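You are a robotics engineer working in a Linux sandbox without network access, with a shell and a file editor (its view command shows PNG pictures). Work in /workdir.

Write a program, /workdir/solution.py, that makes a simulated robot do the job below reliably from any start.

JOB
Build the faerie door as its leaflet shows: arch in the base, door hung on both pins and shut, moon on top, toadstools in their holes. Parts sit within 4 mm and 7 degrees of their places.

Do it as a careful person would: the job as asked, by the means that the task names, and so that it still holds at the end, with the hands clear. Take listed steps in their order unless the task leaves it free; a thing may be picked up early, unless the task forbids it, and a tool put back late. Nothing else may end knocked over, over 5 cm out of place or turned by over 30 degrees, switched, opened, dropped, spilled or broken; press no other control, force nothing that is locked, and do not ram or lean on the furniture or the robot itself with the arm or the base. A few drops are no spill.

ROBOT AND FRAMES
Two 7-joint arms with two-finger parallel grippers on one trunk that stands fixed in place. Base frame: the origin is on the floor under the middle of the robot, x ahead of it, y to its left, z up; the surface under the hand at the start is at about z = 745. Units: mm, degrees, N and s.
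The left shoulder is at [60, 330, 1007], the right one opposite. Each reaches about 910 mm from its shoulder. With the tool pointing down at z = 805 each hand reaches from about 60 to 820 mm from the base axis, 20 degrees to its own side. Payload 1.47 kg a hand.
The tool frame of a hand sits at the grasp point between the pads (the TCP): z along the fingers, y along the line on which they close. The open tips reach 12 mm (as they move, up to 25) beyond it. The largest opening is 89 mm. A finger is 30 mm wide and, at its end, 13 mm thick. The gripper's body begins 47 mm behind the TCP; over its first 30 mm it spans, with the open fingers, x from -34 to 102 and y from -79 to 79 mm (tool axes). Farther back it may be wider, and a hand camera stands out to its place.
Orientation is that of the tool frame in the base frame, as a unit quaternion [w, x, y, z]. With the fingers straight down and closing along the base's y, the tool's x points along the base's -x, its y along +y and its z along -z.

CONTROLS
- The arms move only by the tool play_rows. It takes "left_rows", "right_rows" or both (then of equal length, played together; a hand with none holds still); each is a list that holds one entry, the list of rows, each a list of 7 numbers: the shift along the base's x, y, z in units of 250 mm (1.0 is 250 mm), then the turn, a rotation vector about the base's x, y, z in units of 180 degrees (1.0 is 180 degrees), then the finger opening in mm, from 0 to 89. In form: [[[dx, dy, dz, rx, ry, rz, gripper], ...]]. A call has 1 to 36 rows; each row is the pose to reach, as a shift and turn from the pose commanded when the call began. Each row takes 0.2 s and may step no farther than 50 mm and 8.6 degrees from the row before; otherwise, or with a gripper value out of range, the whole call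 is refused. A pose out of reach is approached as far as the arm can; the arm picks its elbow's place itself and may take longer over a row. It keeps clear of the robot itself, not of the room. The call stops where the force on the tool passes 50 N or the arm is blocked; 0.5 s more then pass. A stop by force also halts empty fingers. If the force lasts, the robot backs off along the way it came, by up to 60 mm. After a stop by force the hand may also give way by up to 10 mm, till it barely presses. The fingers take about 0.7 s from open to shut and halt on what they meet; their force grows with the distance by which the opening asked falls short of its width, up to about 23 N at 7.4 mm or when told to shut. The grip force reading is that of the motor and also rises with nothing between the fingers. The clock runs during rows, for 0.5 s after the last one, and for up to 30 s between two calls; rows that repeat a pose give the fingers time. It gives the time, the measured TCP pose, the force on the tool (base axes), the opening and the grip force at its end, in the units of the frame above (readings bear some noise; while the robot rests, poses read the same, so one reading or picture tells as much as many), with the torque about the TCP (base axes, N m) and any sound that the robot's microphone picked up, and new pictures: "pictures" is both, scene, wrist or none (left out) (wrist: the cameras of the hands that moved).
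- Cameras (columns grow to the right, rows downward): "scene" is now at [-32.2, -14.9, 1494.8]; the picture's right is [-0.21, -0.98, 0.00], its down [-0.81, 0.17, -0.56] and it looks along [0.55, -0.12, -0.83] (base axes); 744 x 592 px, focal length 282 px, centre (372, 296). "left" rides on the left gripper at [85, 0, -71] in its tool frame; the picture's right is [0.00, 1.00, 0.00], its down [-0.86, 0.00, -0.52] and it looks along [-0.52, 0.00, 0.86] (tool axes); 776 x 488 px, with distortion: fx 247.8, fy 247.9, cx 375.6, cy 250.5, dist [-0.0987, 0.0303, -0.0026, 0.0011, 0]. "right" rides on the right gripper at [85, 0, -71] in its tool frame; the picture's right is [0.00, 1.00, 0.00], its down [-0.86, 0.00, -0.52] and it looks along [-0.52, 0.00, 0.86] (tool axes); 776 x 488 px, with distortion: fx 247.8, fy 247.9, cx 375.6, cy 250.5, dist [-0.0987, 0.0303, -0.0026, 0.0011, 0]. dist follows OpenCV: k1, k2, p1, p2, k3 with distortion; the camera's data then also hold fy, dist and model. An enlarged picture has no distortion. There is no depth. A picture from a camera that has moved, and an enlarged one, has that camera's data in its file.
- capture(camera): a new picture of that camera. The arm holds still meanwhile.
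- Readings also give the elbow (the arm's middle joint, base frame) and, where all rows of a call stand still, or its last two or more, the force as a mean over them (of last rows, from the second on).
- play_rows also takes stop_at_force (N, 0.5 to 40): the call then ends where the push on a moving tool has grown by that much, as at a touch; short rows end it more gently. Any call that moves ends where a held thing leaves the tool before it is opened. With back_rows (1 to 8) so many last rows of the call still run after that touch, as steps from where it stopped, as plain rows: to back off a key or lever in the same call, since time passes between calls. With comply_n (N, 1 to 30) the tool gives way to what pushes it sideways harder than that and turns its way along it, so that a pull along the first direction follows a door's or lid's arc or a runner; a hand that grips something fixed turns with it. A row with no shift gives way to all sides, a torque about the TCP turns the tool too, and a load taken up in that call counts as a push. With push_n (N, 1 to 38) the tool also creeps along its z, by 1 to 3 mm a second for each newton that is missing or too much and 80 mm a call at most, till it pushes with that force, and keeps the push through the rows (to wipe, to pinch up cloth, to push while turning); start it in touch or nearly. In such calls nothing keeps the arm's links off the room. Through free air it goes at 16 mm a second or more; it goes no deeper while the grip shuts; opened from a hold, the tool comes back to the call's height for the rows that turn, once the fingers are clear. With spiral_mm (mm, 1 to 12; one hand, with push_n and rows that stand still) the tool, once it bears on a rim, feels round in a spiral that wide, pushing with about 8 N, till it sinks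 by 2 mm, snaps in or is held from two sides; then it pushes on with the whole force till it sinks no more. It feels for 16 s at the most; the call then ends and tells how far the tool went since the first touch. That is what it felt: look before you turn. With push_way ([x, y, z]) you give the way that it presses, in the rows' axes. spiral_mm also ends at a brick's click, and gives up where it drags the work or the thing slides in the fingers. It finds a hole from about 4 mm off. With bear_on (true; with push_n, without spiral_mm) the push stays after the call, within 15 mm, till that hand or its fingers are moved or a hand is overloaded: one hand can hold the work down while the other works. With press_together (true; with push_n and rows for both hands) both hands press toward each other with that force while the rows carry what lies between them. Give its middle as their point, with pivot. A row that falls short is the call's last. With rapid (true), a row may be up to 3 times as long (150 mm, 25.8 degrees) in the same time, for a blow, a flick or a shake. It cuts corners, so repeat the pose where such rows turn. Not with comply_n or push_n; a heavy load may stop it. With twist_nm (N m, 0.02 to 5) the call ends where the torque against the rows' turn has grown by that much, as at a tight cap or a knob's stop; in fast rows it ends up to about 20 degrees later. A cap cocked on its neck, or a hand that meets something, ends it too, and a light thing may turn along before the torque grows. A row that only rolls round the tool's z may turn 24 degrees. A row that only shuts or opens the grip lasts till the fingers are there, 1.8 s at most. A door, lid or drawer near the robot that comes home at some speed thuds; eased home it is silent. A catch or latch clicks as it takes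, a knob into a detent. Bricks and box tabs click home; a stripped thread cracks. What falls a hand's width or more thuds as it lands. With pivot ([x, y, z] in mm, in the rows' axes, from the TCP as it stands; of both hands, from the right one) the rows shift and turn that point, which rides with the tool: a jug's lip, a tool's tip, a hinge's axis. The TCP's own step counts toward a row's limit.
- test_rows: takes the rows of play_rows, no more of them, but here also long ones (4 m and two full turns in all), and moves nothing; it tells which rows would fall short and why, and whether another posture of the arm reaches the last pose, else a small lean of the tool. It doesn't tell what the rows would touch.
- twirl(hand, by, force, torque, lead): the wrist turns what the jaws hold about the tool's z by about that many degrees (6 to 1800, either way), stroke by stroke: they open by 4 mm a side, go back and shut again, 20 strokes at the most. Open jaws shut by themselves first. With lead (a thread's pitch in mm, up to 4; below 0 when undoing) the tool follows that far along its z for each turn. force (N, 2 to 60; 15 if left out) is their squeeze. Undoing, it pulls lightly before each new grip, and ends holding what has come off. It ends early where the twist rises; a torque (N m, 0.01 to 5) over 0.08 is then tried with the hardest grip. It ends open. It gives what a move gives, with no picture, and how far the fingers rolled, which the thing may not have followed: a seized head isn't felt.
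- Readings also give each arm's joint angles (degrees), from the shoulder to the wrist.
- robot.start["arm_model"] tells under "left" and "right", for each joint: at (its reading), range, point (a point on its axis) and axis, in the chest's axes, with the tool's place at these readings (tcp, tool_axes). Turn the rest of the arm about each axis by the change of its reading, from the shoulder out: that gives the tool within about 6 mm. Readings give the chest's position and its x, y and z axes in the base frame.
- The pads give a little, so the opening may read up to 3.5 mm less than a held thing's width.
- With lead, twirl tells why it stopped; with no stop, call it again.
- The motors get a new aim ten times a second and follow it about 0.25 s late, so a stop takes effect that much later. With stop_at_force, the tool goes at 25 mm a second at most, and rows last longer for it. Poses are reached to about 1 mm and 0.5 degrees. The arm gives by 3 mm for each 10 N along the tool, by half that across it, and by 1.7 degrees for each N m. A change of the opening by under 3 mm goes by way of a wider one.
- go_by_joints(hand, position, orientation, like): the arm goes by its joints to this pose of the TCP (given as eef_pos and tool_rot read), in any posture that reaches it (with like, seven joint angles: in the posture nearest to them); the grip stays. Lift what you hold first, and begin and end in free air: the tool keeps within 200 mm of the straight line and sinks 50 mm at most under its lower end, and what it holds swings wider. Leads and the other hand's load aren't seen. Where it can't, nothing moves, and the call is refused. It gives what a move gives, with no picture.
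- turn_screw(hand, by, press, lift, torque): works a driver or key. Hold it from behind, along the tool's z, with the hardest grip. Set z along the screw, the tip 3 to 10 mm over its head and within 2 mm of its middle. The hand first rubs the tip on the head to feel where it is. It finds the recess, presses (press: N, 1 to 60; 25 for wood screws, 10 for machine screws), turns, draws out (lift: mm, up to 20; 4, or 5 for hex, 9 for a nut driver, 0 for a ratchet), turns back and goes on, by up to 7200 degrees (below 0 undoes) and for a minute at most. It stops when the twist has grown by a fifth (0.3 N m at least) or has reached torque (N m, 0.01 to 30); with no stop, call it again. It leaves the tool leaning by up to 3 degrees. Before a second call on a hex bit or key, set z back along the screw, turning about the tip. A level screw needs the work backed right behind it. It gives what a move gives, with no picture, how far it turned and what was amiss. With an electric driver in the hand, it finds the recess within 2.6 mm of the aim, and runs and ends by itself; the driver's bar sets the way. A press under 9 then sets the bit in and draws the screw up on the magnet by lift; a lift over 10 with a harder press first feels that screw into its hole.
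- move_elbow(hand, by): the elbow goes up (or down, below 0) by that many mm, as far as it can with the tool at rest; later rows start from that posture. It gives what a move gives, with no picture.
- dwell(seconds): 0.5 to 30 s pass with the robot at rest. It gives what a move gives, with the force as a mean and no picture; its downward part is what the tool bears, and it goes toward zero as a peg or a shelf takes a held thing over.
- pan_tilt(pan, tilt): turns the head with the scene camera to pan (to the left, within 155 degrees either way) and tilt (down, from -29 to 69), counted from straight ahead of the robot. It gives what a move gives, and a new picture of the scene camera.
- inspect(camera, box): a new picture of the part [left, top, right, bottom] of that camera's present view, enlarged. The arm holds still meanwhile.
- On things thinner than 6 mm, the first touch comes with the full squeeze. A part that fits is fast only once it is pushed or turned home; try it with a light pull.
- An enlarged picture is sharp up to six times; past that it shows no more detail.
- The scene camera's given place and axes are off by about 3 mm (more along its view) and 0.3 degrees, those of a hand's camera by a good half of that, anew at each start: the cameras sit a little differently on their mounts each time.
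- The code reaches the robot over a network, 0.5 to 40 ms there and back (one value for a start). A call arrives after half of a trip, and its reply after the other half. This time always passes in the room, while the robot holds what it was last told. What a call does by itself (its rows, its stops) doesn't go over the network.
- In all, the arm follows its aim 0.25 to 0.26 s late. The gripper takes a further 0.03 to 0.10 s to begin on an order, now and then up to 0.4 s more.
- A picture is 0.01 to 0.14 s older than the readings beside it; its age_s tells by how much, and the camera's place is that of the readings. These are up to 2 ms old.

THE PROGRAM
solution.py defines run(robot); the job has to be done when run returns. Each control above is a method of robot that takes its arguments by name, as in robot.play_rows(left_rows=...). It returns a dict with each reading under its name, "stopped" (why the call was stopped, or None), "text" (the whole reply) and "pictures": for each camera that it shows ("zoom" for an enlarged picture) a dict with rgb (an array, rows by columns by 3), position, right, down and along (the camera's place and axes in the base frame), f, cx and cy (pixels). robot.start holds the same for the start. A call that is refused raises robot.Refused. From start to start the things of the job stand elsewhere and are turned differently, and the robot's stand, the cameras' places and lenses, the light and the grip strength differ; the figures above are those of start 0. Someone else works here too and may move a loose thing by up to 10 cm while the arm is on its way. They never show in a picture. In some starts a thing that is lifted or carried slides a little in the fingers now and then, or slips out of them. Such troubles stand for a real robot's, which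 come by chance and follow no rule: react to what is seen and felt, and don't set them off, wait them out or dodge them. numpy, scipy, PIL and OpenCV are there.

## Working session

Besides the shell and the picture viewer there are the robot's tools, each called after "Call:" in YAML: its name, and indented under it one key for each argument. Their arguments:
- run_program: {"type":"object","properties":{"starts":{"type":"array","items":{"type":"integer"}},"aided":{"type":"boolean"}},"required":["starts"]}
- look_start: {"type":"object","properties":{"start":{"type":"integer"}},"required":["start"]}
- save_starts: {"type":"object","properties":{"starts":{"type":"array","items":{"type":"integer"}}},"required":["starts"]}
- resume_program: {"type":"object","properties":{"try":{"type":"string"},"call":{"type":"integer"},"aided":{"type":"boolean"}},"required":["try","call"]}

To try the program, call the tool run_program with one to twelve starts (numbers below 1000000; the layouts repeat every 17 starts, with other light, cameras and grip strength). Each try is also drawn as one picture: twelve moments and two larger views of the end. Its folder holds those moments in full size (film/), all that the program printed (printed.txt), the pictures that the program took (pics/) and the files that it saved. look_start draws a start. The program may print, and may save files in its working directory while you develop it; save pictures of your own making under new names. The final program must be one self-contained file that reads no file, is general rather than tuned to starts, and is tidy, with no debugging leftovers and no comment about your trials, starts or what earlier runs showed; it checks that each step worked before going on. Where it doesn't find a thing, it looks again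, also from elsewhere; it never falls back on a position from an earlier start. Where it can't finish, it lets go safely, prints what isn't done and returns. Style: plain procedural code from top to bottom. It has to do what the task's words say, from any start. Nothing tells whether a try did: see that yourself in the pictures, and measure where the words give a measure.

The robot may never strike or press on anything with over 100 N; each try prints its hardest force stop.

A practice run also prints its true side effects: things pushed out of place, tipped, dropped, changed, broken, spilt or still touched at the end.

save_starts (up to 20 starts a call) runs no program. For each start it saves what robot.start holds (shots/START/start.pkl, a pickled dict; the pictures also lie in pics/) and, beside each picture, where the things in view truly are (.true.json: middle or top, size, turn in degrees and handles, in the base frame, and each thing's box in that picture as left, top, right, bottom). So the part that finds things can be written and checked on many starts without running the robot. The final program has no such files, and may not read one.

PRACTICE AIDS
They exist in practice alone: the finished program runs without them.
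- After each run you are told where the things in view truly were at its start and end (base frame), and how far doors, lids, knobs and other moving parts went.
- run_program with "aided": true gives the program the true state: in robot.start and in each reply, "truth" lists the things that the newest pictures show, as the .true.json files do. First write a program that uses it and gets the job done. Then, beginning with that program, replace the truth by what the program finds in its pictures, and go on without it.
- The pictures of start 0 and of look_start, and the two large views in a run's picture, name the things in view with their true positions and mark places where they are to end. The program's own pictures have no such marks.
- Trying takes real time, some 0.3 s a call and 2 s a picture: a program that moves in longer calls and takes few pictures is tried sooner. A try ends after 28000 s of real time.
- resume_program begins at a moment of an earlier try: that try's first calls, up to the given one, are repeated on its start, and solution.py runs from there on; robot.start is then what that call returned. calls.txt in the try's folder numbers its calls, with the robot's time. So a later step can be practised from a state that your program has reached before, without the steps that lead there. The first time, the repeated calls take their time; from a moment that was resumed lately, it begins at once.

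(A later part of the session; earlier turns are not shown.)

```bash
cd /workdir; grep -c "did not close" runs/0[4-6]*/log.txt 2>/dev/null | grep -v ':0'; cat dev/src/20_shapes.py
```

```text
runs/044_start156/log.txt:2
runs/056_start205/log.txt:1
runs/063_start242/log.txt:8
# In a part's own frame x points to the right, y to the back and z up from its foot.
HINGE_ON_ARCH = np.array([-47.0, -16.45, 18])
HINGE_ON_DOOR = np.array([-47.1, -4.1, 0])


def arch_shape():
    x, y, _ = HINGE_ON_ARCH
    outer, inner = ([(r, 0), *arc(0, 94.3, r, 0, 180, 14), (-r, 0)] for r in (56, 34.1))
    solids = band(outer, inner, 8, 1, 'stone')
    solids += [block((-8.8, 8.8), (-8, 8), (148, 153), 'stone'), block((-2.4, 2.4), (-2.4, 2.4), (153, 161.5), 'iron')]
    for ledge, tip in ((36, 47.1), (86, 101.2)):
        solids += [block((x - 4.4, x + 4.4), (y - 4.3, -8), (ledge - 4.3, ledge), 'iron'),
                   lathe(x, y, [(1.9, ledge), (1.9, tip - 2), (0.7, tip)], 'iron', 8)]
    return make_shape(solids)


def door_shape():
    x, y, _ = HINGE_ON_DOOR
    solids = [slab([(-37, 0), (37, 0), *arc(0, 76, 37, 0, 180, 12)], (-2.9, 2.9), 'teal')]
    for z in (22, 72):
        solids += [block((x + 4, 8), (-5, -2.9), (z - 3, z + 3), 'iron'),
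                   lathe(x, y, [(5.95, z - 4), (5.95, z + 4)], 'iron')]
    knob = lathe(27.1, 48, [(5, 9), (5, 12), (3, 13)], 'gold', 12)['hull'].points
    return make_shape(solids + [solid(knob @ turn(X, 90).T, 'gold')], step=1.5, skin_step=2)


def moon_shape():
    solids = band(arc(0, 29.85, 20.05, 164, 376, 14), arc(0, 39.1, 18.4, 189, 351, 14), 5.5, 0.8, 'gold')
    return make_shape(solids + [block((-8.95, 8.95), (-6.95, 6.95), (0, 10.9), 'gold')], step=1, skin_step=2)


def toadstool_shape(paint, radius, stem, neck, rim, top):
    cap = [(0.93 * radius, neck), *arc(0, rim, (radius, top - rim), 0, 78, 6), (0.1, top)]
    stalk = [(stem - 0.8, 0), (stem, 0.8), (stem, neck)]
    shape = make_shape([lathe(0, 0, cap, paint, 24), lathe(0, 0, stalk, 'cream', 12)], step=1.5, skin_step=2.5)
    return dict(shape, round=True)


def base_shape():
    left = [(-49.7, -65.8), (-82.6, -57.2), (-89, -51.5), (-100.7, -11.6), (-96.1, 37.7), (-91.2, 46.2), (-71, 63)]
    right = [(51.8, -66.7), (86.6, -54), (91.1, -47.5), (99.9, -8), (94.6, 40.8), (92, 47.3), (70, 63.9)]
    solids = [solid([(k * x, k * y, z) for x, y in half + [(0, -61.8), (0, 68)] for k, z in layers], paint)
              for paint, layers in (('moss', ((1, 13), (1, 27), (0.985, 28))), ('plain', ((1, 0), (1, 13))))
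              for half in (left, right)]
    holes = [oblong(-45, 32, 23.2, 17.3), oblong(45, 32, 23.2, 17.3), arc(-73.9, -28, 5.8), arc(68, -26, 7.6)]
    stones = [arc(-0.1, -2, (22.9, 12.7), sides=9), arc(-12.1, -29.9, (16.1, 8.95), sides=9),
              arc(13.9, -45.9, (13.4, 7.45), sides=9)]
    patches = [e for hole in holes for e in patch(hole, 27.2, 'moss')]
    patches += [e for stone in stones for e in patch(stone, 28.8, 'moss')]
    return make_shape(solids, patches, step=3, skin_step=8)


def board_shape():
    racks = [((-198, -62), (53, 87)), ((-158, -96.5), (-56, -43.7)), ((-158, -96.5), (-36.4, -24.3)),
             ((75, 195), (-112, -78.4))]
    solids = [block((-230, 230), (-140, 140), (0, 9), 'wood')] + [block(xs, ys, (9, 21), 'wood') for xs, ys in racks]
    holes = [arc(100, -95.2, 7.8), arc(170, -95.2, 5.9)]
    shape = make_shape(solids, [e for hole in holes for e in patch(hole, 21, 'wood')], step=5, skin_step=16)
    around = [(x, y, 0, *Z, PAINTS.index('table')) for x in range(-275, 276, 10) for y in range(-185, 186, 10)
              if abs(x) > 235 or abs(y) > 145]
    return dict(shape, skin=RANDOM.permutation(np.vstack([shape['skin'], around])), backdrop=True)


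def leaflet_shape():
    """The leaning sheet on its stand, with its darkest prints."""
    sheet = pose((0, -91, 2), turn(X, -27))
    prints = [((-192, -105), (180, 208)), ((62, 188), (22, 106)), ((-75, 22), (16, 46)), ((-55, -6), (46, 104)),
              ((35, 68), (192, 230))]
    solids = [slab([(-210, 0), (210, 0), (-210, 298), (210, 298)], (0, 4), 'paper')]
    solids += [block(us, (-0.3, 0), vs, 'ink') for us, vs in prints]
    solids = [solid(apply(sheet, piece['hull'].points), PAINTS[piece['paint']]) for piece in solids]
    stand = solid([(x, y, z) for x in (-205, 205) for y, z in ((-86, 0), (97, 0), (46, 255))])
    shape = make_shape(solids + [stand], step=8, skin_step=12)
    front = shape['skin'][shape['skin'][:, 3:6] @ sheet[:3, 1] < -0.9]
    ink = front[front[:, 6] == PAINTS.index('ink')]
    return dict(shape, skin=RANDOM.permutation(np.vstack([front] + [ink] * 4)))


def tray_shape():
    """The laundry tray, and the shirt heaped in it."""
    tub = [(x, y, z) for inset, z in ((10, 0), (0, 55)) for x, y in oblong(0, 0, 230 - inset, 300 - inset)]
    shirt = lathe(8, 8, [(92, 55), (80, 85), (45, 115)], 'purple')
    shape = make_shape([solid(tub, 'cream'), shirt], step=8, skin_step=14)
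    return dict(shape, edges=shape['edges'][shape['edges'][:, 15] == shape['paint']])


SHAPES = dict(arch=arch_shape(), door=door_shape(), moon=moon_shape(), base=base_shape(), board=board_shape(),
              red=toadstool_shape('red', 24, 7, 58.3, 62.7, 76),
              purple=toadstool_shape('purple', 18, 5.2, 44.6, 48, 58.3), leaflet=leaflet_shape(), tray=tray_shape())
ARM_LINK = make_shape([lathe(0, 0, [(65, -50), (65, 400)], 'plain', 8)], step=500, skin_step=200)

# Room to keep out of. The table, the clutter to the left of the board and the space over things not yet found are
# placed by the board, and the wall by the tray; the bounds (the far left, the robot's stands) are in the base frame.
ZONES = dict(table=[block((-900, 900), (-900, 900), (-300, 0))], unknown=[block((-330, 330), (-600, 600), (0, 190))],
             clutter=[block((-300, 300), (325, 900), (0, 55))], wall=[block((-500, 1500), (-900, -540), (0, 2000))],
             bounds=[block((-500, 1500), (540, 900), (0, 2000))]
             + [lathe(x, y, [(r, 0), (r, top)], 'plain', 8)
                for x, y, r, top in ((60, 330, 85, 1070), (60, -330, 85, 1070), (-20, 0, 70, 1600))])
SHAPES.update({name: make_shape(solids, step=500, skin_step=200) for name, solids in ZONES.items()})


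def fingertip(opening):
    """How far the fingertips reach beyond the TCP; they swing on links."""
    return np.sqrt(55 ** 2 - (opening / 2 - 9) ** 2) - 30.3


@lru_cache(maxsize=None)
def hand_shape(opening):
    """Fingers, links, body, wrist and camera, in the tool frame."""
    tip, solids = fingertip(opening), []
    for side in (-1, 1):
        y = side * (opening / 2 + np.array([0, 6, 13, 16, 31]))
        pad = [(-16, tip - 40), (16, tip - 40), (16, tip - 2.5), (13.5, tip), (-13.5, tip), (-16, tip - 2.5)]
        solids += [slab(pad, y[[0, 1]], 'plain'), block((-10, 10), y[[1, 2]], (tip - 40, tip - 7)),
                   solid([(x, v, tip + z) for x in (-15, 15) for v, z in
                          ((y[0], -40), (y[3], -40), (y[4], -60), (y[4], -68), (y[0], -68))])]
    solids += [block((-32, 34), (-54, 54), (-150, -47)), block((-9, 9), (-86, 86), (-100, -43)),
               block((-60, -32), (-20, 20), (-150, -78)), lathe(0, 0, [(48, -250), (48, -150)], 'plain', 8),
               slab([(70, -74), (98, -61), (108, -88), (34, -140), (34, -110)], (-15, 15), 'plain')]
    return make_shape(solids, step=6, skin_step=14)
```

```bash
cd /workdir; awk '$1>=481 && $1<=600' runs/063_start242/log.txt | grep -v 'plan_move\|locate\|sure 0\.[0-3]' | cut -c1-215 | grep -v 'next_move' | awk '/take/ || /play/ || /door \[/' | head -90
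```

```text
481  980s   take right door grasp(1, -50, 0)c28<0.0,13.2,51.6 yaw90.0 z(0.000,-0.766,-0.64)> 
483  986s    play r 45 <336.9,94.6,818.5 yaw5.3 z(0.641,-0.002,-0.77)> e [-0.6 -0.5  0.7] 0.3 F [-0.4  0.5  0.1] w 87.8 q [ 96  18 -30 130 -60  32 115]   
484  986s    measure door [#177] <421.2,96.6,764.9 yaw-87.1 z(-0.999,-0.050,0.00)> sure 0.85 moved [0.6 0.1] 
485  987s    play r 1 <342.6,94.8,810.7 yaw5.1 z(0.641,-0.004,-0.77)> e [0.6 0.1 1. ] 0.5 F [ 0.3  0.1 -0.1] w 87.8 q [ 95  20 -30 129 -60  31 117]   
486  987s    play r 1 <342.6,94.8,810.7 yaw5.1 z(0.641,-0.004,-0.77)> e [ 0.6 -0.1 -0.2] 0.3 F [ 0.4  0.4 -0.1] w 87.8 q [ 95  20 -30 129 -60  31 116]   
487  989s    play r 11 <369.8,94.6,778.2 yaw5.1 z(0.641,-0.004,-0.77)> e [-5.5  1.   5.1] 0.4 F [-0.2 -0.8  0.8] w 87.8 q [ 92  26 -31 127 -62  26 118] 4 ose now lies on the row's line, as far along as the tool got 
488  990s    play r 1 <363.7,95.6,784.1 yaw5.4 z(0.638,0.000,-0.77)> e [ 0.  -1.1  0.2] 0.1 F [-0.1 -0.3 -0.9] w 87.8 q [ 92  26 -31 127 -62  26 118]   
489  991s    play r 6 <363.7,94.5,784.3 yaw5.4 z(0.638,-0.001,-0.77)> e [ 0.   0.2 -0.1] 0.0 F [ 0.7 -0.3  0.3] w 87.8 q [ 92  26 -31 127 -62  26 118]   
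490  992s    play r 9 <336.2,94.8,818.4 yaw5.1 z(0.641,-0.004,-0.77)> e [-0.5  0.7 -0.7] 0.2 F [ 0.   0.2 -0.2] w 87.8 q [ 95  19 -29 130 -60  33 116]   
490  992s    !! take the fingers did not close on the door
491  994s    play r 16 <316.4,95.6,1080.7 yaw5.2 z(0.643,-0.004,-0.77)> e [ 1.5 -1.  -0.6] 0.1 F [ 0.3  1.2 -0.1] w 87.8 q [ 96  -8 -20 116 -45  68  88]   
492  998s    play r 35 <396.7,107.6,897.7 yaw30.0 z(-0.224,-0.129,-0.97)> e [-1.1  0.5  1.7] 0.4 F [ 0.  -0.3 -0.5] w 87.8 q [ 67  32 -22  84  16  80  12]   
494 1002s    play r 23 <354.4,121.1,897.7 yaw120.0 z(0.129,-0.224,-0.97)> e [-0.1  0.2 -0. ] 0.3 F [0.6 0.8 0.2] w 87.8 q [ 73  23 -13  98  -8  67 -56]   
495 1003s    measure door [#178,#179] <420.6,95.9,765.8 yaw-87.1 z(-0.999,-0.050,-0.01)> sure 0.69 moved [1.3 1.3] 
495 1004s   take right door grasp(1, -50, 180)c25<0.0,11.7,50.3 yaw-90.0 z(0.000,-0.766,-0.64)> 
496 1007s    play r 23 <335.0,93.2,818.2 yaw-175.7 z(0.650,0.010,-0.76)> e [ 0.7 -0.1 -1.2] 0.2 F [ 0.6 -0.3  0. ] w 87.8 q [ 82  17 -16 130 -67  36 -58]   
497 1008s    measure door [#180] <422.0,95.1,765.7 yaw-87.1 z(-0.999,-0.051,-0.01)> sure 0.71 moved [1.6 0.1] 
498 1008s    play r 1 <342.8,92.3,810.7 yaw-175.6 z(0.650,0.011,-0.76)> e [-0.1 -0.3  0.4] 0.3 F [ 0.1  0.9 -0.2] w 87.8 q [ 84  18 -18 130 -67  34 -59]   
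499 1010s    play r 12 <371.6,92.8,777.0 yaw-175.6 z(0.650,0.011,-0.76)> e [-6.9  0.3  7.5] 0.3 F [ 0.2 -0.1  0. ] w 87.8 q [ 82  24 -20 127 -70  30 -56] 4 ose now lies on the row's line, as far along as the tool go
500 1010s    play r 1 <364.0,93.1,785.3 yaw-175.7 z(0.653,0.006,-0.76)> e [-0.3 -0.2 -0.8] 0.2 F [-0.9  0.3  0.6] w 87.8 q [ 82  24 -20 127 -71  30 -56]   
501 1011s    play r 6 <363.7,92.9,784.5 yaw-175.6 z(0.653,0.009,-0.76)> e [0.1 0.1 0. ] 0.0 F [ 0.6  0.4 -0.2] w 87.8 q [ 82  24 -20 127 -71  30 -56]   
502 1012s    play r 9 <336.3,92.2,818.3 yaw-175.6 z(0.650,0.011,-0.76)> e [ 0.9 -0.3  0.2] 0.4 F [0.3 0.3 0.5] w 87.8 q [ 84  17 -17 130 -67  35 -58]   
502 1012s    !! take the fingers did not close on the door
503 1015s    play r 16 <317.6,91.5,1081.2 yaw-176.0 z(0.652,0.013,-0.76)> e [-0.  1.  1.] 0.2 F [-0.3 -0.1 -0.7] w 87.8 q [ 84  -9  -9 117 -45  66 -92]   
504 1017s    play r 16 <343.0,108.6,897.9 yaw150.0 z(0.224,-0.129,-0.97)> e [-0.2 -1.1 -0.7] 0.5 F [-0.9  0.9  1.1] w 87.8 q [ 79  15 -18 112 -12  55 -81]   
506 1021s    play r 28 <386.5,118.1,897.9 yaw60.0 z(-0.129,-0.224,-0.97)> e [-0.5  0.2 -0. ] 0.4 F [0.5 0.3 0.5] w 87.8 q [ 74  35 -27  82  12  82 -13]   
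507 1022s    measure door [#181,#182] <420.5,95.5,765.5 yaw-87.0 z(-0.999,-0.052,-0.01)> sure 0.75 moved [1.5 0.3] 
507 1022s    measure door [#181,#182] <420.5,95.7,765.6 yaw93.1 z(-0.998,-0.054,-0.01)> sure 0.43 moved [1.6 0.2] 
507 1023s   take right door grasp(1, -40, 0)c30<0.0,14.0,49.7 yaw90.0 z(0.000,-0.643,-0.77)> 
509 1030s    play r 51 <326.6,92.0,815.8 yaw4.7 z(0.770,0.024,-0.64)> e [-0.6  0.7 -0. ] 0.3 F [-0.5  0.6  0.4] w 87.8 q [140  46 -70 137 -26  14 104]   
511 1031s    measure door [#183] <421.4,96.5,765.4 yaw-87.1 z(-0.999,-0.051,-0.01)> sure 0.82 moved [1.2 0. ] 
512 1032s    play r 1 <335.1,93.2,809.4 yaw4.7 z(0.770,0.023,-0.64)> e [-0.  -0.9 -0.1] 0.5 F [-0.8  1.   0.3] w 87.8 q [106  24 -37 131 -73  35 134]   
513 1032s    play r 1 <335.1,93.2,809.4 yaw4.7 z(0.770,0.023,-0.64)> e [ 0.1  0.2 -0.2] 0.4 F [ 0.3  0.8 -0.5] w 87.8 q [107  24 -37 130 -73  35 135]   
514 1034s    play r 12 <371.7,94.3,779.1 yaw4.7 z(0.770,0.023,-0.64)> e [-5.7  0.3  6.2] 0.2 F [-0.3 -0.4 -0.3] w 87.8 q [102  30 -38 127 -76  29 136] 4 ose now lies on the row's line, as far along as the tool got 
515 1034s    play r 1 <365.2,94.6,785.9 yaw4.5 z(0.769,0.021,-0.64)> e [-0.4 -1.3 -0.3] 0.2 F [-0.3  0.3 -0.1] w 87.8 q [102  30 -38 127 -76  29 137]   
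516 1035s    play r 6 <364.8,93.3,785.6 yaw4.4 z(0.768,0.023,-0.64)> e [0.1 0.1 0. ] 0.0 F [0.6 0.1 0.4] w 87.8 q [102  30 -38 127 -76  29 137]   
517 1036s    play r 10 <327.4,93.0,815.8 yaw4.7 z(0.770,0.023,-0.64)> e [-0.8  1.1 -0.2] 0.4 F [-0.2  0.2 -0.2] w 87.8 q [106  22 -36 131 -72  36 133]   
517 1036s    !! take the fingers did not close on the door
518 1039s    play r 17 <303.5,93.3,1094.8 yaw5.0 z(0.769,0.028,-0.64)> e [ 0.5 -0.2  0. ] 0.2 F [ 0.7 -0.3  0.5] w 87.8 q [113 -12 -30 120 -59  73  99]   
519 1043s    play r 35 <400.3,91.5,897.8 yaw-0.0 z(-0.259,0.000,-0.97)> e [-0.2  0.6  0.2] 0.4 F [ 0.7 -0.6  0.3] w 87.8 q [ 74  29 -34  93  26  76  32]   
521 1046s    play r 20 <370.4,124.4,897.8 yaw90.0 z(-0.000,-0.259,-0.97)> e [-0.1 -0.5 -0.6] 0.3 F [ 0.4  0.3 -0.1] w 87.8 q [ 76  31 -22  87   3  76 -35]   
522 1047s    measure door [#184,#185] <420.5,96.7,765.4 yaw-86.9 z(-0.998,-0.055,-0.01)> sure 0.70 moved [0.9 1.7] 
522 1047s    measure door [#184,#185] <420.3,96.3,766.6 yaw93.6 z(-0.998,-0.063,-0.02)> sure 0.43 moved [1.6 1.3] 
522 1048s   take left door grasp(1, -50, 0)c28<0.0,13.2,51.6 yaw90.0 z(0.000,-0.766,-0.64)> 
523 1050s    play r 12 <370.4,131.8,1086.2 yaw89.8 z(-0.002,-0.262,-0.97)> e [-0.9 -1.1 -0.4] 0.2 F [-0.1 -0.5  0.1] w 87.8 q [ 70  34 -20  50   2 110 -37]   
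526 1057s    play l 35 <335.0,95.0,818.2 yaw5.8 z(0.648,-0.007,-0.76)> e [ 0.5  0.4 -0.6] 0.2 F [ 0.3  0.4 -0.2] w 88.9 q [ 31  -9  18 161 -91  26 138]   
527 1057s    measure door [#186] <422.1,96.2,765.4 yaw-87.4 z(-0.999,-0.045,-0.01)> sure 0.74 moved [1.6 0.6] 
528 1058s    play l 1 <343.0,95.1,810.6 yaw5.2 z(0.648,-0.013,-0.76)> e [-0.1 -0.4  0.4] 0.3 F [-0.4 -0.5  0.7] w 88.9 q [ 30  -7  17 159 -96  26 141]   
529 1059s    play l 11 <370.5,94.6,778.3 yaw5.2 z(0.648,-0.013,-0.76)> e [-3.1  0.1  2.6] 0.4 F [0.2 0.  0.2] w 88.9 q [  28    4   16  154 -109   28  151] 4 ose now lies on the row's line, as far along as the tool 
530 1060s    play l 1 <366.8,94.7,781.7 yaw5.4 z(0.648,-0.021,-0.76)> e [-0.4 -0.  -0.1] 0.0 F [0.2 1.  0.6] w 88.9 q [  28    3   16  154 -109   28  151]   
531 1061s    play l 6 <366.4,94.7,781.6 yaw5.4 z(0.648,-0.021,-0.76)> e [ 0.   0.  -0.1] 0.0 F [-0.4  0.7 -0.4] w 88.9 q [  28    3   16  154 -109   28  151]   
532 1062s    play l 9 <336.5,95.3,818.2 yaw5.2 z(0.648,-0.013,-0.76)> e [1.1 0.  0.9] 0.2 F [ 0.2  0.4 -0.2] w 88.9 q [ 30  -9  18 160 -92  26 138]   
532 1062s    !! take the fingers did not close on the door
533 1064s    play l 16 <318.2,95.6,1081.9 yaw5.3 z(0.648,-0.011,-0.76)> e [-0.5 -0.7  0.8] 0.1 F [-0.1 -0.3 -0.3] w 88.9 q [ 54 -46   6 147 -35  60  76]   
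535 1068s    play l 37 <356.8,118.9,900.5 yaw120.0 z(0.129,-0.224,-0.97)> e [ 0.6 -0.6  1. ] 0.2 F [-0.4  0.  -0.9] w 88.9 q [ 37 -24  -5 156   9  35 146]   
537 1072s    play l 29 <395.5,105.9,900.5 yaw30.0 z(-0.224,-0.129,-0.97)> e [0.  0.  0.4] 0.6 F [-0.1  0.  -0.8] w 88.9 q [ 46  -2 -18 130  14  61  50]   
538 1073s    measure door [#187,#188] <421.0,95.9,764.7 yaw-87.2 z(-0.999,-0.049,-0.00)> sure 0.78 moved [1.2 1.5] 
538 1073s    measure door [#187,#188] <421.0,95.9,764.8 yaw92.8 z(-0.999,-0.050,-0.00)> sure 0.45 moved [1.2 1.7] 
538 1075s   take left door grasp(1, -40, 0)c30<0.0,14.0,49.7 yaw90.0 z(0.000,-0.643,-0.77)> 
540 1082s    play l 51 <327.2,92.8,815.3 yaw4.9 z(0.768,0.019,-0.64)> e [0.2 0.9 0.1] 0.3 F [0.  0.1 0. ] w 88.9 q [ 60  -6  -1 162 -97  42 150]   
541 1083s    measure door [#189] <422.6,96.1,764.8 yaw-87.2 z(-0.999,-0.049,-0.00)> sure 0.89 moved [1.5 0. ] 
542 1083s    play l 1 <336.4,93.3,809.0 yaw4.8 z(0.768,0.018,-0.64)> e [-0.3 -1.   0.7] 0.4 F [-0.3  0.8 -0.8] w 88.9 q [  59   -4   -1  161 -100   42  152]   
543 1083s    play l 1 <336.4,93.3,809.0 yaw4.8 z(0.768,0.018,-0.64)> e [-0.1 -0.1  0.2] 0.4 F [ 0.4 -0.7  0.3] w 88.9 q [ 59  -3  -2 160 -99  42 151]   
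544 1085s    play l 12 <372.9,94.1,778.6 yaw4.8 z(0.768,0.018,-0.64)> e [-4.6  0.7  2.7] 0.3 F [-0.6 -0.3  0.4] w 88.9 q [  56    6   -4  156 -111   40  160] 4 ose now lies on the row's line, as far along as the too
545 1085s    play l 1 <367.5,94.8,781.9 yaw4.9 z(0.766,0.015,-0.64)> e [-0.1 -0.6 -0.4] 0.1 F [0.5 0.6 0.7] w 88.9 q [  56    6   -4  156 -110   41  160]   
546 1086s    play l 6 <367.4,94.2,781.5 yaw4.7 z(0.766,0.014,-0.64)> e [0.1 0.  0. ] 0.0 F [-0.4 -0.1 -0.4] w 88.9 q [  56    6   -4  156 -110   41  160]   
547 1087s    play l 10 <328.7,93.1,815.4 yaw4.8 z(0.768,0.018,-0.64)> e [0.4 0.2 0.6] 0.5 F [-0.7  0.3 -1.1] w 88.9 q [ 59  -6   0 162 -97  43 151]   
547 1087s    !! take the fingers did not close on the door
548 1090s    play l 17 <305.9,92.6,1095.1 yaw5.4 z(0.772,0.022,-0.64)> e [-0.5 -0.4 -0.9] 0.2 F [0.  0.1 0.1] w 88.9 q [ 70 -46   1 149 -51  69  91]   
549 1094s    play l 34 <371.9,121.6,900.0 yaw90.0 z(-0.000,-0.259,-0.97)> e [-0.2 -0.6  1.3] 0.3 F [0.8 0.3 0.4] w 88.9 q [ 62 -21 -34 150   2  41 117]   
551 1098s    play l 33 <394.2,76.8,900.0 yaw-30.0 z(-0.224,0.129,-0.97)> e [-0.1  0.9 -0.9] 0.1 F [0.5 1.  0.4] w 88.9 q [ 81   9 -46 119   8  70   0]   
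552 1099s    measure door [#190,#191] <421.1,95.2,764.9 yaw-87.2 z(-0.999,-0.050,-0.00)> sure 0.77 moved [1.7 0.1] 
552 1099s    measure door [#190,#191] <421.1,95.1,764.9 yaw92.8 z(-0.999,-0.050,-0.00)> sure 0.45 moved [1.7 0.2] 
552 1101s   take right door grasp(1, -50, 180)c28<0.0,13.2,51.6 yaw-90.0 z(0.000,-0.766,-0.64)> 
553 1103s    play l 12 <400.8,73.8,1088.1 yaw-29.9 z(-0.224,0.130,-0.97)> e [-0.7  0.6  1. ] 0.2 F [ 0.4  0.3 -0.2] w 88.9 q [ 78   4 -44  92   4 100   4]   
556 1110s    play r 32 <335.8,92.5,817.8 yaw-175.7 z(0.646,0.010,-0.76)> e [ 0.3  0.3 -0.5] 0.3 F [-0.8 -0.5  0.2] w 87.8 q [ 48  17  20 129 -74  44 -56]   
557 1111s    measure door [#192] <424.3,95.0,764.9 yaw-87.4 z(-0.999,-0.046,-0.00)> sure 0.68 moved [3.2 0.2] 
558 1111s    play r 1 <345.4,92.7,810.2 yaw-175.9 z(0.646,0.007,-0.76)> e [-0.1  0.4  0.9] 0.3 F [-0.1  0.4  0.3] w 87.8 q [ 48  19  20 128 -75  44 -56]   
559 1111s    play r 1 <345.4,92.7,810.2 yaw-175.9 z(0.646,0.007,-0.76)> e [-0.1 -0.6 -0.9] 0.3 F [ 1.  -0.6  0.2] w 87.8 q [ 48  19  19 128 -76  43 -55]   
560 1112s    play r 1 <345.4,92.7,810.2 yaw-175.9 z(0.646,0.007,-0.76)> e [0.1 0.4 0.5] 0.4 F [ 0.8 -0.6 -0.3] w 87.8 q [ 48  19  19 128 -76  44 -55]   
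561 1113s    play r 11 <372.7,93.0,777.9 yaw-175.9 z(0.646,0.007,-0.76)> e [-3.1 -0.8  4.1] 0.2 F [0.1 0.5 0. ] w 87.8 q [ 47  24  17 125 -82  42 -52] 4 ose now lies on the row's line, as far along as the tool got 
562 1114s    play r 1 <369.0,92.2,782.8 yaw-175.7 z(0.648,0.008,-0.76)> e [-0.5 -0.1 -0.6] 0.0 F [-0.1 -0.5  0. ] w 87.8 q [ 47  24  17 125 -82  42 -52]   
563 1115s    play r 6 <368.5,92.1,782.2 yaw-175.7 z(0.648,0.008,-0.76)> e [0.1 0.  0. ] 0.0 F [-0.1  0.4  0.5] w 87.8 q [ 47  24  17 125 -82  42 -52]   
564 1116s    play r 9 <338.9,92.6,817.9 yaw-175.9 z(0.646,0.007,-0.76)> e [0.5 0.4 0.8] 0.2 F [ 0.1 -0.1  0.8] w 87.8 q [ 48  18  20 129 -74  44 -56]   
564 1116s    !! take the fingers did not close on the door
565 1118s    play r 16 <320.0,92.8,1081.6 yaw-175.7 z(0.648,0.008,-0.76)> e [ 0.1 -0.5  0.5] 0.6 F [-1.  -0.7 -0.4] w 87.8 q [ 47  -9  24 117 -38  62 -96]   
566 1120s    play r 17 <340.4,93.3,897.4 yaw180.0 z(0.259,0.000,-0.97)> e [ 0.2  0.4 -1.2] 0.2 F [ 0.3  0.4 -0.1] w 87.8 q [  42    8   19  123  -23   45 -104]   
568 1124s    play r 29 <373.3,123.2,897.4 yaw90.0 z(-0.000,-0.259,-0.97)> e [-0.8 -0.1  0.4] 0.4 F [0.3 0.5 0. ] w 87.8 q [ 53  30   8  87 -12  77 -26]   
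569 1125s    measure door [#193,#194] <420.6,95.4,765.3 yaw-86.9 z(-0.999,-0.054,-0.01)> sure 0.78 moved [3.8 0.7] 
569 1125s    measure door [#193,#194] <420.5,95.5,765.6 yaw93.2 z(-0.998,-0.056,-0.01)> sure 0.48 moved [3.9 0.8] 
```

```bash
cd /workdir; cat /tmp/v.py; ls runs/063_start242 | head; ls runs/063_start242/pics | wc -l; sed -n 1,110p dev/src/90_dev.py; awk '$1>=139 && $1<=144 || $1>=454 && $1<=465 || $1>=584 && $1<=596 || $1>=644 && $1<=658|| $1>=675 && $1<=688' runs/063_start242/log.txt | grep -v 'plan_move\|locate\|sure 0\.[0-3]' | cut -c1-215 | grep -v 'next_move' | awk '/take/ || /play/ || /door \[/' 
```

```text
import pickle,cv2,sys,numpy as np
exec(open('/workdir/dev/off.py').read())
run=sys.argv[1];ims=[]
for n in sys.argv[2:]:
    p=pickle.load(open(f'/workdir/runs/{run}/shots/{n}.pkl','rb'));im=cv2.imdecode(p['jpg'],1)[...,::-1].copy()
    cv2.putText(im,f"{n} {p['cam']}",(5,30),0,1,(0,255,255),2);ims.append(im)
sheet(ims,3,w=520,h=350)
calls.txt
film
film.png
fits.pkl
log.txt
pics
printed.txt
shots
solution.py
694


# ======== development logging
import time as _time, pickle as _pickle, os as _os, json as _json, traceback as _tb
_LOG = open('log.txt', 'w', buffering=1)
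_os.makedirs('shots', exist_ok=True)
_MOST = [1000, 3600]
_D = dict(calls=0, depth=0, n=0, t0=_time.time())
np.set_printoptions(suppress=True, precision=1, linewidth=200)
def _d(x):
    if isinstance(x, np.ndarray) and x.shape == (4, 4):
        return f"<{x[0,3]:.1f},{x[1,3]:.1f},{x[2,3]:.1f} yaw{np.degrees(np.arctan2(x[1,0],x[0,0])):.1f} z({x[0,2]:.3f},{x[1,2]:.3f},{x[2,2]:.2f})>"
    if isinstance(x, dict):
        if 'rgb' in x: return f"#{x.get('n')}"
        if 'kind' in x: return f"grasp{x['kind']}c{x['cost']:.0f}{_d(x['T'])}"
        if 'host' in x: return f"goal({x['host']}{_d(x['seat'])})"
        return '{' + ','.join(f'{k}={_d(v)}' for k, v in list(x.items())[:3]) + '}' if 'planes' not in x else 'shape'
    if isinstance(x, (list, tuple)): return '[' + ','.join(_d(v) for v in x[:6]) + (f'..{len(x)}' if len(x) > 6 else '') + ']'
    if isinstance(x, np.ndarray): return str(x) if x.size < 8 else f'arr{x.shape}'
    if isinstance(x, float): return f'{x:.2f}'
    return str(x)
def _log(*a): print(f"{_D['calls']:3d} {_time.time()-_D['t0']:4.0f}s " + ' ' * _D['depth'], *a, file=_LOG)
def _wrap(name, enter=True, nargs=3):
    f = globals()[name]
    def g(*a, **k):
        if enter: _log(name, *[_d(x) for x in a[:nargs]], k or '')
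        _D['depth'] += 1; t = _time.time()
        try: r = f(*a, **k)
        except Setback as e:
            _log('!!', name, e); raise
        finally: _D['depth'] -= 1
        if not enter: _log(name, *[_d(x) for x in a[:nargs]], '->', _d(r), f'({_time.time()-t:.1f}s)')
        elif r is not None: _log(name, '->', _d(r))
        return r
    globals()[name] = g
for _n in 'take put lower let_go put_down straighten shut_door shove locate survey calibration_views fit_part unfinished recover line_up'.split(): _wrap(_n, nargs=3)
for _n in 'search search_flat plan_move door_angle next_move'.split(): _wrap(_n, False, 1)
_route = route
def route(*a, **k):
    t = _time.time(); r = _route(*a, **k)
    if r is None or _time.time() - t > 1.5: _log('route', _d(a[1]), _d(a[3]), r and len(r), f'{_time.time()-t:.1f}s')
    return r
_OFF = dict(base=(0,0,14),arch=(0,-6.3,81),door=(-8,-5,56.5),moon=(0,0,18),red=(0,0,38),purple=(0,0,29),board=(0,0,10.5),leaflet=(0,0,132.5),tray=(0,0,27.5))
_NAMES = {'mossy base':'base','stone arch':'arch','teal faerie door':'door','gold moon topper':'moon','red toadstool':'red','purple toadstool':'purple','faerie door project board':'board','door leaflet':'leaflet','laundry tray':'tray'}
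def _truth(name, T):
    for t in _D.get('truth') or ():
        if _NAMES.get(t['name']) == name and T is not None and 'tilt' in t:
            return f"ERR{apply(T,_OFF[name])-t['centre']} tilt{angle(T[:3,2],Z):.1f}/{t['tilt']} yaw{(np.degrees(np.arctan2(T[1,0],T[0,0]))-t['yaw']+180)%360-180:.1f}"
    return ''
_measure = measure
def measure(name, T, shots, *a, **k):
    r = _measure(name, T, shots, *a, **k)
    import sys
    who = sys._getframe(1).f_code.co_name
    if who == '<listcomp>': who = sys._getframe(2).f_code.co_name
    if who == 'measure_part': who = sys._getframe(2 + (sys._getframe(1).f_code.co_name == '<listcomp>')).f_code.co_name
    if who not in ('search', 'measure_hold', 'search_flat'):
        _log('measure', name, _d(shots), _d(r[0]), f'sure {r[1]:.2f} moved {np.array(apart(T, r[0]))}', _truth(name, r[0]))
        _pickle.dump((name, r[0], [s['n'] for s in shots], dict(WORLD)), open('fits.pkl', 'ab'))
    _D.setdefault('sures', []).append(round(r[1], 2))
    return r
_hold = measure_hold
def measure_hold(hand, host):
    name, G = HELD[hand]; _D['sures'] = []; _D['al'] = []
    change = _hold(hand, host); r = HELD[hand][1]
    _log('hold', name, f"#{_D['n']-2}", _D['al'], 'shift', r[:3,3]-G[:3,3], 'turn', turn_vector(r[:3,:3]@G[:3,:3].T), _D['sures'], _truth(name, tool(hand) @ r))
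    _pickle.dump((name, tool(hand) @ r, [_D['n']-2, _D['n']-1, _D['n']], dict(WORLD)), open('fits.pkl', 'ab'))
    return change
_align = align
def align(shot, name, reaches, doubt):
    c, m = _align(shot, name, reaches, doubt)
    _D.setdefault('al', []).append(round(m, 2)); _pickle.dump(c, open(f"shots/{shot['n']}.align", 'wb'))
    if doubt > 1: _log('align', name, c[:3,3], turn_vector(c[:3,:3]).round(2).tolist(), round(m, 2))
    return c, m
_photograph = photograph
def photograph(camera, *a, **k):
    s = _photograph(camera, *a, **k); _D['n'] += 1; s['n'] = _D['n']
    _pickle.dump(dict(jpg=cv2.imencode('.png', _D['raw'])[1], white=WHITE[camera], camera=s['camera'], f=s['f'], centre=s['centre'], cam=camera, mount=MOUNT[camera],
                      hands=[(round(STATE[h + '_grip_width']), tool(h)) for h in HANDS], world=dict(WORLD), links=[T for _, T in s['hands'][2:]], held=dict(HELD), truth=_D.get('truth')), open(f"shots/{s['n']}.pkl", 'wb'))
    return s
_command = command
def command(control, **k):
    _D['calls'] += 1
    if _D['calls'] > _MOST[0] or _time.time() - _D['t0'] > _MOST[1]: raise RuntimeError('dev guard')
    r = _command(control, **k)
    if control == 'inspect':
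        _D['raw'] = r['pictures']['zoom']['rgb']; _D['truth'] = (r.get('truth') or []) + ([] if _D.get('tc') != STATE.get('clock_moved') else _D.get('truth') or []); _D['tc'] = STATE.get('clock_moved')
    else: STATE['clock_moved'] = _D['calls']
    if 'heard' in r.get('text', ''): _log('HEARD', r['text'][r['text'].index('heard'):][:60].split('\n')[0])
    return r
_play = play
def play(hand, poses, opening=None, **k):
    r = _play(hand, poses, opening, **k)
    q = joints(hand); e = tool(hand)[:3,3] - poses[-1][:3,3]
    _log('play', hand[0], len(poses), _d(poses[-1]), 'e', e, f'{apart(tool(hand), poses[-1])[1]:.1f}', 'F', np.array(STATE[hand + '_wrist_force']), 'w', STATE[hand + '_grip_width'], 'q', q.round().astype(int), k.get('stop_at_force', ''), (r or '')[-60:].replace('; the commanded pose is now the measured one', ''), 'SPIRAL' if 'spiral_mm' in k else '')
    return r
_recover = recover
def recover():
    import sys
    if not isinstance(sys.exc_info()[1], Setback): _tb.print_exc(file=_LOG); print(_tb.format_exc()[-700:])
    _recover()
_run = run
def run(robot):
    try: _run(robot)
    except Exception:
        _tb.print_exc(file=_LOG); print(_tb.format_exc()[-900:])
    for n in PARTS:
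        try: _log('END', n, _d(inverse(WORLD[homes(n)[0]['host']]) @ WORLD[n]))
        except KeyError: pass
    print('calls', _D['calls'], 'pics', _D['n'], 'clock', STATE.get('clock'), 'real', round(_time.time() - _D['t0']))
139  350s    measure door [#49] <426.3,184.0,752.6 yaw-89.1 z(0.006,-0.003,1.00)> sure 0.74 moved [0.8 0.4] 
140  350s    play l 1 <472.5,184.4,831.1 yaw1.1 z(-0.770,-0.010,-0.64)> e [ 0.4  0.4 -0.1] 0.1 F [-0.1  1.  -0.6] w 88.5 q [  7  45   8  80   7 104  15]   
141  352s    play l 12 <438.3,184.0,802.8 yaw1.1 z(-0.770,-0.010,-0.64)> e [-0.  -1.2 -0.4] 0.1 F [-0.9  0.6 -0.3] w 88.5 q [ 7 42  9 92  7 96 15] 4  
142  352s    play l 1 <438.3,184.0,802.8 yaw1.1 z(-0.770,-0.010,-0.64)> e [-0.2  0.2  0.6] 0.4 F [0.3 0.3 0.2] w 88.3 q [ 7 41  9 92  8 95 14] 4  
143  354s    play l 6 <438.1,184.2,803.4 yaw1.0 z(-0.767,-0.014,-0.64)> e [ 0.5  0.3 -0.1] 0.0 F [ 0.1 -0.3 -0.6] w 73.9 q [ 7 41  8 92  7 95 14]   
144  357s    play l 11 <438.6,184.5,828.3 yaw1.0 z(-0.767,-0.014,-0.64)> e [ 0.3  0.4 -0.8] 0.0 F [ 0.1  0.  -0.1] w 73.9 q [ 7 39  9 92  8 98 15]   
454  945s   take right door grasp(1, -90, 0)c18<0.0,11.0,47.0 yaw90.0 z(0.000,-1.000,-0.00)> 
455  948s    play r 27 <361.4,121.1,812.1 yaw38.6 z(0.144,0.031,-0.99)> e [-0.4 -0.5 -0.1] 0.3 F [ 0.  -0.2 -0.2] w 88.7 q [ 66  22  -9 117  -5  35  24]   
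456  949s    measure door [#167] <404.4,152.8,770.9 yaw-51.8 z(-0.774,-0.619,-0.13)> sure 0.75 moved [1.2 0.1] 
457  950s    play r 1 <362.6,122.5,802.1 yaw38.7 z(0.144,0.031,-0.99)> e [-0.9  0.1 -0.2] 0.2 F [-0.4 -0.1 -1. ] w 88.7 q [ 66  24  -9 117  -5  33  24]   
458  950s    play r 1 <362.6,122.5,802.1 yaw38.7 z(0.144,0.031,-0.99)> e [0.  0.4 0.9] 0.5 F [0.2 0.2 0.4] w 88.7 q [ 66  24  -9 117  -4  34  24]   
459  951s    play r 1 <362.6,122.5,802.1 yaw38.7 z(0.144,0.031,-0.99)> e [ 0.4 -0.5 -0.2] 0.3 F [-0.1  0.   0.1] w 88.7 q [ 66  24  -9 117  -5  33  24]   
460  952s    play r 7 <366.4,123.3,775.6 yaw38.7 z(0.144,0.031,-0.99)> e [ 0.9  0.3 -0.5] 0.5 F [-0.4 -0.3  0.2] w 88.7 q [ 67  28 -10 116  -3  31  22] 4  
461  952s    play r 1 <366.4,123.3,775.6 yaw38.7 z(0.144,0.031,-0.99)> e [-0.3 -0.   0.8] 0.3 F [0.1 0.4 0.1] w 88.7 q [ 68  28 -10 117  -3  30  23] 4  
462  953s    play r 1 <366.4,123.3,775.6 yaw38.7 z(0.144,0.031,-0.99)> e [-0.4  0.1  0. ] 0.2 F [-0.5 -0.2 -0.4] w 88.7 q [ 67  28 -10 116  -2  30  22] 4  
463  954s    play r 6 <366.0,123.4,775.6 yaw38.7 z(0.141,0.032,-0.99)> e [ 0.7 -0.2  0.7] 0.2 F [0.7 1.8 2.3] w 74.2 q [ 67  28 -10 116  -2  31  22]   
464  956s    play r 11 <366.7,123.2,801.3 yaw38.7 z(0.137,0.031,-0.99)> e [ 0.  -0.1 -0.9] 0.3 F [-0.4  0.4 -1.4] w 74.2 q [ 67  25 -10 116  -3  34  22]   
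584 1149s    measure door [#196,#197] <420.8,95.9,765.3 yaw-86.9 z(-0.999,-0.053,-0.01)> sure 0.64 moved [0.9 0.5] 
584 1152s   take right door grasp(1, -40, 0)c30<0.0,14.0,49.7 yaw90.0 z(0.000,-0.643,-0.77)> 
586 1161s    play r 57 <326.7,92.4,815.4 yaw5.2 z(0.772,0.021,-0.64)> e [ 0.8 -1.4 -0. ] 0.2 F [ 0.1 -0.3 -0.3] w 87.8 q [104  21 -33 131 -74  38 134]   
587 1162s    measure door [#198] <421.6,96.3,765.3 yaw-87.2 z(-0.999,-0.049,-0.01)> sure 0.87 moved [0.9 0.2] 
588 1162s    play r 1 <335.2,93.5,809.0 yaw5.0 z(0.772,0.018,-0.64)> e [-1.2  1.3  0.1] 0.3 F [-0.3 -0.4  0.6] w 87.8 q [105  24 -35 130 -73  36 134]   
589 1163s    play r 1 <335.2,93.5,809.0 yaw5.0 z(0.772,0.018,-0.64)> e [ 1.  -1.1 -1.1] 0.3 F [ 0.5 -0.4  0.8] w 87.8 q [104  24 -35 130 -74  36 135]   
590 1163s    play r 1 <335.2,93.5,809.0 yaw5.0 z(0.772,0.018,-0.64)> e [-0.3  1.1  1.3] 0.4 F [0.9 0.7 0.3] w 87.8 q [104  23 -35 130 -73  36 133]   
591 1165s    play r 13 <371.8,94.3,778.8 yaw5.0 z(0.772,0.018,-0.64)> e [0.6 0.1 1.2] 0.4 F [-0.4 -0.4  0.8] w 87.8 q [100  31 -36 126 -78  30 137] 4  
592 1165s    play r 1 <371.8,94.3,778.8 yaw5.0 z(0.772,0.018,-0.64)> e [-0.1 -0.2 -0.9] 0.3 F [ 0.1 -0.8  0. ] w 87.8 q [ 99  31 -36 126 -77  30 138] 4  
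593 1166s    play r 1 <371.8,94.3,778.8 yaw5.0 z(0.772,0.018,-0.64)> e [ 0.2 -0.  -0.8] 0.3 F [ 0.8 -1.4  0.1] w 87.8 q [ 99  31 -36 126 -77  30 138] 4  
594 1167s    play r 1 <371.8,94.3,778.8 yaw5.0 z(0.772,0.018,-0.64)> e [ 0.1 -0.3  0.6] 0.5 F [-0.3 -0.7  0.1] w 87.8 q [100  31 -36 126 -78  30 138] 4  
595 1168s    play r 6 <371.9,94.0,779.4 yaw5.2 z(0.775,0.025,-0.63)> e [-0.2  0.3  0.7] 0.2 F [-0.7 -0.1  0.2] w 74.1 q [100  31 -36 126 -78  30 138]   
596 1170s    !! take the door left the fingers
644 1263s    measure door [#215,#216] <426.0,98.5,764.4 yaw-86.0 z(-0.998,-0.069,-0.00)> sure 0.76 moved [0.3 0.1] 
644 1263s    measure door [#215,#216] <426.1,98.5,764.5 yaw93.9 z(-0.998,-0.067,-0.00)> sure 0.45 moved [0.4 0.5] 
644 1264s   take left door grasp(1, -50, 0)c28<0.0,13.2,51.6 yaw90.0 z(0.000,-0.766,-0.64)> 
646 1271s    play l 51 <340.7,94.6,817.5 yaw5.8 z(0.645,0.016,-0.76)> e [-0.8 -1.7  0.8] 0.2 F [0.  0.1 0.6] w 89.0 q [ 40  -8  10 160 -89  29 136]   
647 1272s    measure door [#217] <426.8,98.5,764.5 yaw-86.2 z(-0.998,-0.067,-0.00)> sure 0.90 moved [0.8 0.1] 
648 1272s    play l 1 <348.0,95.0,809.9 yaw5.7 z(0.646,0.014,-0.76)> e [ 0.5 -0.1  0.2] 0.2 F [1.  0.8 1.4] w 89.0 q [ 39  -5   9 158 -94  29 139]   
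649 1273s    play l 11 <375.3,95.6,777.5 yaw5.7 z(0.646,0.014,-0.76)> e [-0.6  1.7 -0.5] 0.2 F [ 0.  -1.  -0.1] w 89.0 q [  37    5    7  153 -107   29  149] 4  
650 1274s    play l 1 <375.3,95.6,777.5 yaw5.7 z(0.646,0.014,-0.76)> e [-0.2 -0.6  0.7] 0.5 F [0.5 0.4 0.4] w 89.0 q [  36    5    7  152 -106   28  148] 4  
651 1274s    play l 1 <375.3,95.6,777.5 yaw5.7 z(0.646,0.014,-0.76)> e [-0.   0.5 -0.6] 0.2 F [-0.6  0.5  0.2] w 89.0 q [  37    5    7  153 -106   29  149] 4  
652 1275s    play l 1 <375.3,95.6,777.5 yaw5.7 z(0.646,0.014,-0.76)> e [ 1.2 -0.7  0.9] 0.3 F [0.6 0.6 0. ] w 89.0 q [  37    5    7  152 -106   29  149] 4  
653 1277s    play l 6 <376.5,94.9,778.4 yaw5.8 z(0.649,0.016,-0.76)> e [-0.7  0.3  0.5] 0.3 F [-0.4  0.3  3.3] w 74.0 q [  37    5    7  152 -106   29  148]   
654 1279s    play l 11 <375.8,95.2,803.9 yaw5.9 z(0.649,0.020,-0.76)> e [-0.8 -0.4 -1.5] 0.2 F [-0.7 -0.5 -0.7] w 74.0 q [ 36   0   7 154 -99  28 141]   
675 1318s    measure door [#225,#226] <436.8,97.5,764.1 yaw-86.8 z(-0.998,-0.056,0.01)> sure 0.62 moved [1.1 1.3] 
675 1321s   take left door grasp(1, -40, 0)c30<0.0,14.0,49.7 yaw90.0 z(0.000,-0.643,-0.77)> 
677 1328s    play l 53 <343.6,94.1,815.9 yaw5.6 z(0.760,0.020,-0.65)> e [-0.7  1.1  0.3] 0.3 F [ 0.7 -1.2 -0.3] w 88.7 q [ 33  -6  22 160 -99  38 150]   
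678 1329s    measure door [#227] <437.5,97.6,764.2 yaw-87.1 z(-0.999,-0.050,0.01)> sure 0.89 moved [0.8 0.3] 
679 1329s    play l 1 <352.0,94.9,809.5 yaw5.3 z(0.760,0.016,-0.65)> e [-0.6  0.3 -1.5] 0.3 F [-0.1  0.  -0.2] w 88.7 q [  32   -3   22  159 -102   39  152]   
680 1330s    play l 1 <352.0,94.9,809.5 yaw5.3 z(0.760,0.016,-0.65)> e [ 0.4 -1.   1.3] 0.3 F [-0.9  0.1  0.2] w 88.7 q [  32   -3   22  159 -102   39  152]   
681 1330s    play l 1 <352.0,94.9,809.5 yaw5.3 z(0.760,0.016,-0.65)> e [0.  0.2 0.3] 0.5 F [-0.1  0.3  0.7] w 88.7 q [  32   -3   21  159 -103   38  152]   
682 1332s    play l 12 <388.0,95.6,778.6 yaw5.3 z(0.760,0.016,-0.65)> e [ 0.1  0.1 -0.8] 0.3 F [-0.6 -0.7 -0.5] w 88.7 q [  30    8   19  153 -114   42  158] 4  
683 1332s    play l 1 <388.0,95.6,778.6 yaw5.3 z(0.760,0.016,-0.65)> e [-0.   0.1  0.4] 0.2 F [-0.1  0.1  0. ] w 88.7 q [  30    8   19  153 -114   42  158] 4  
684 1334s    play l 6 <388.0,95.7,779.0 yaw5.4 z(0.762,0.017,-0.65)> e [-0.9 -0.1 -0.1] 0.0 F [-0.2  0.   0.5] w 74.2 q [  30    8   19  153 -114   42  158]   
685 1336s    play l 11 <387.1,95.6,803.9 yaw5.4 z(0.762,0.017,-0.65)> e [0.9 0.  0.3] 0.0 F [-0.7  0.3 -0.2] w 74.2 q [  29    2   19  154 -109   38  153]   
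```

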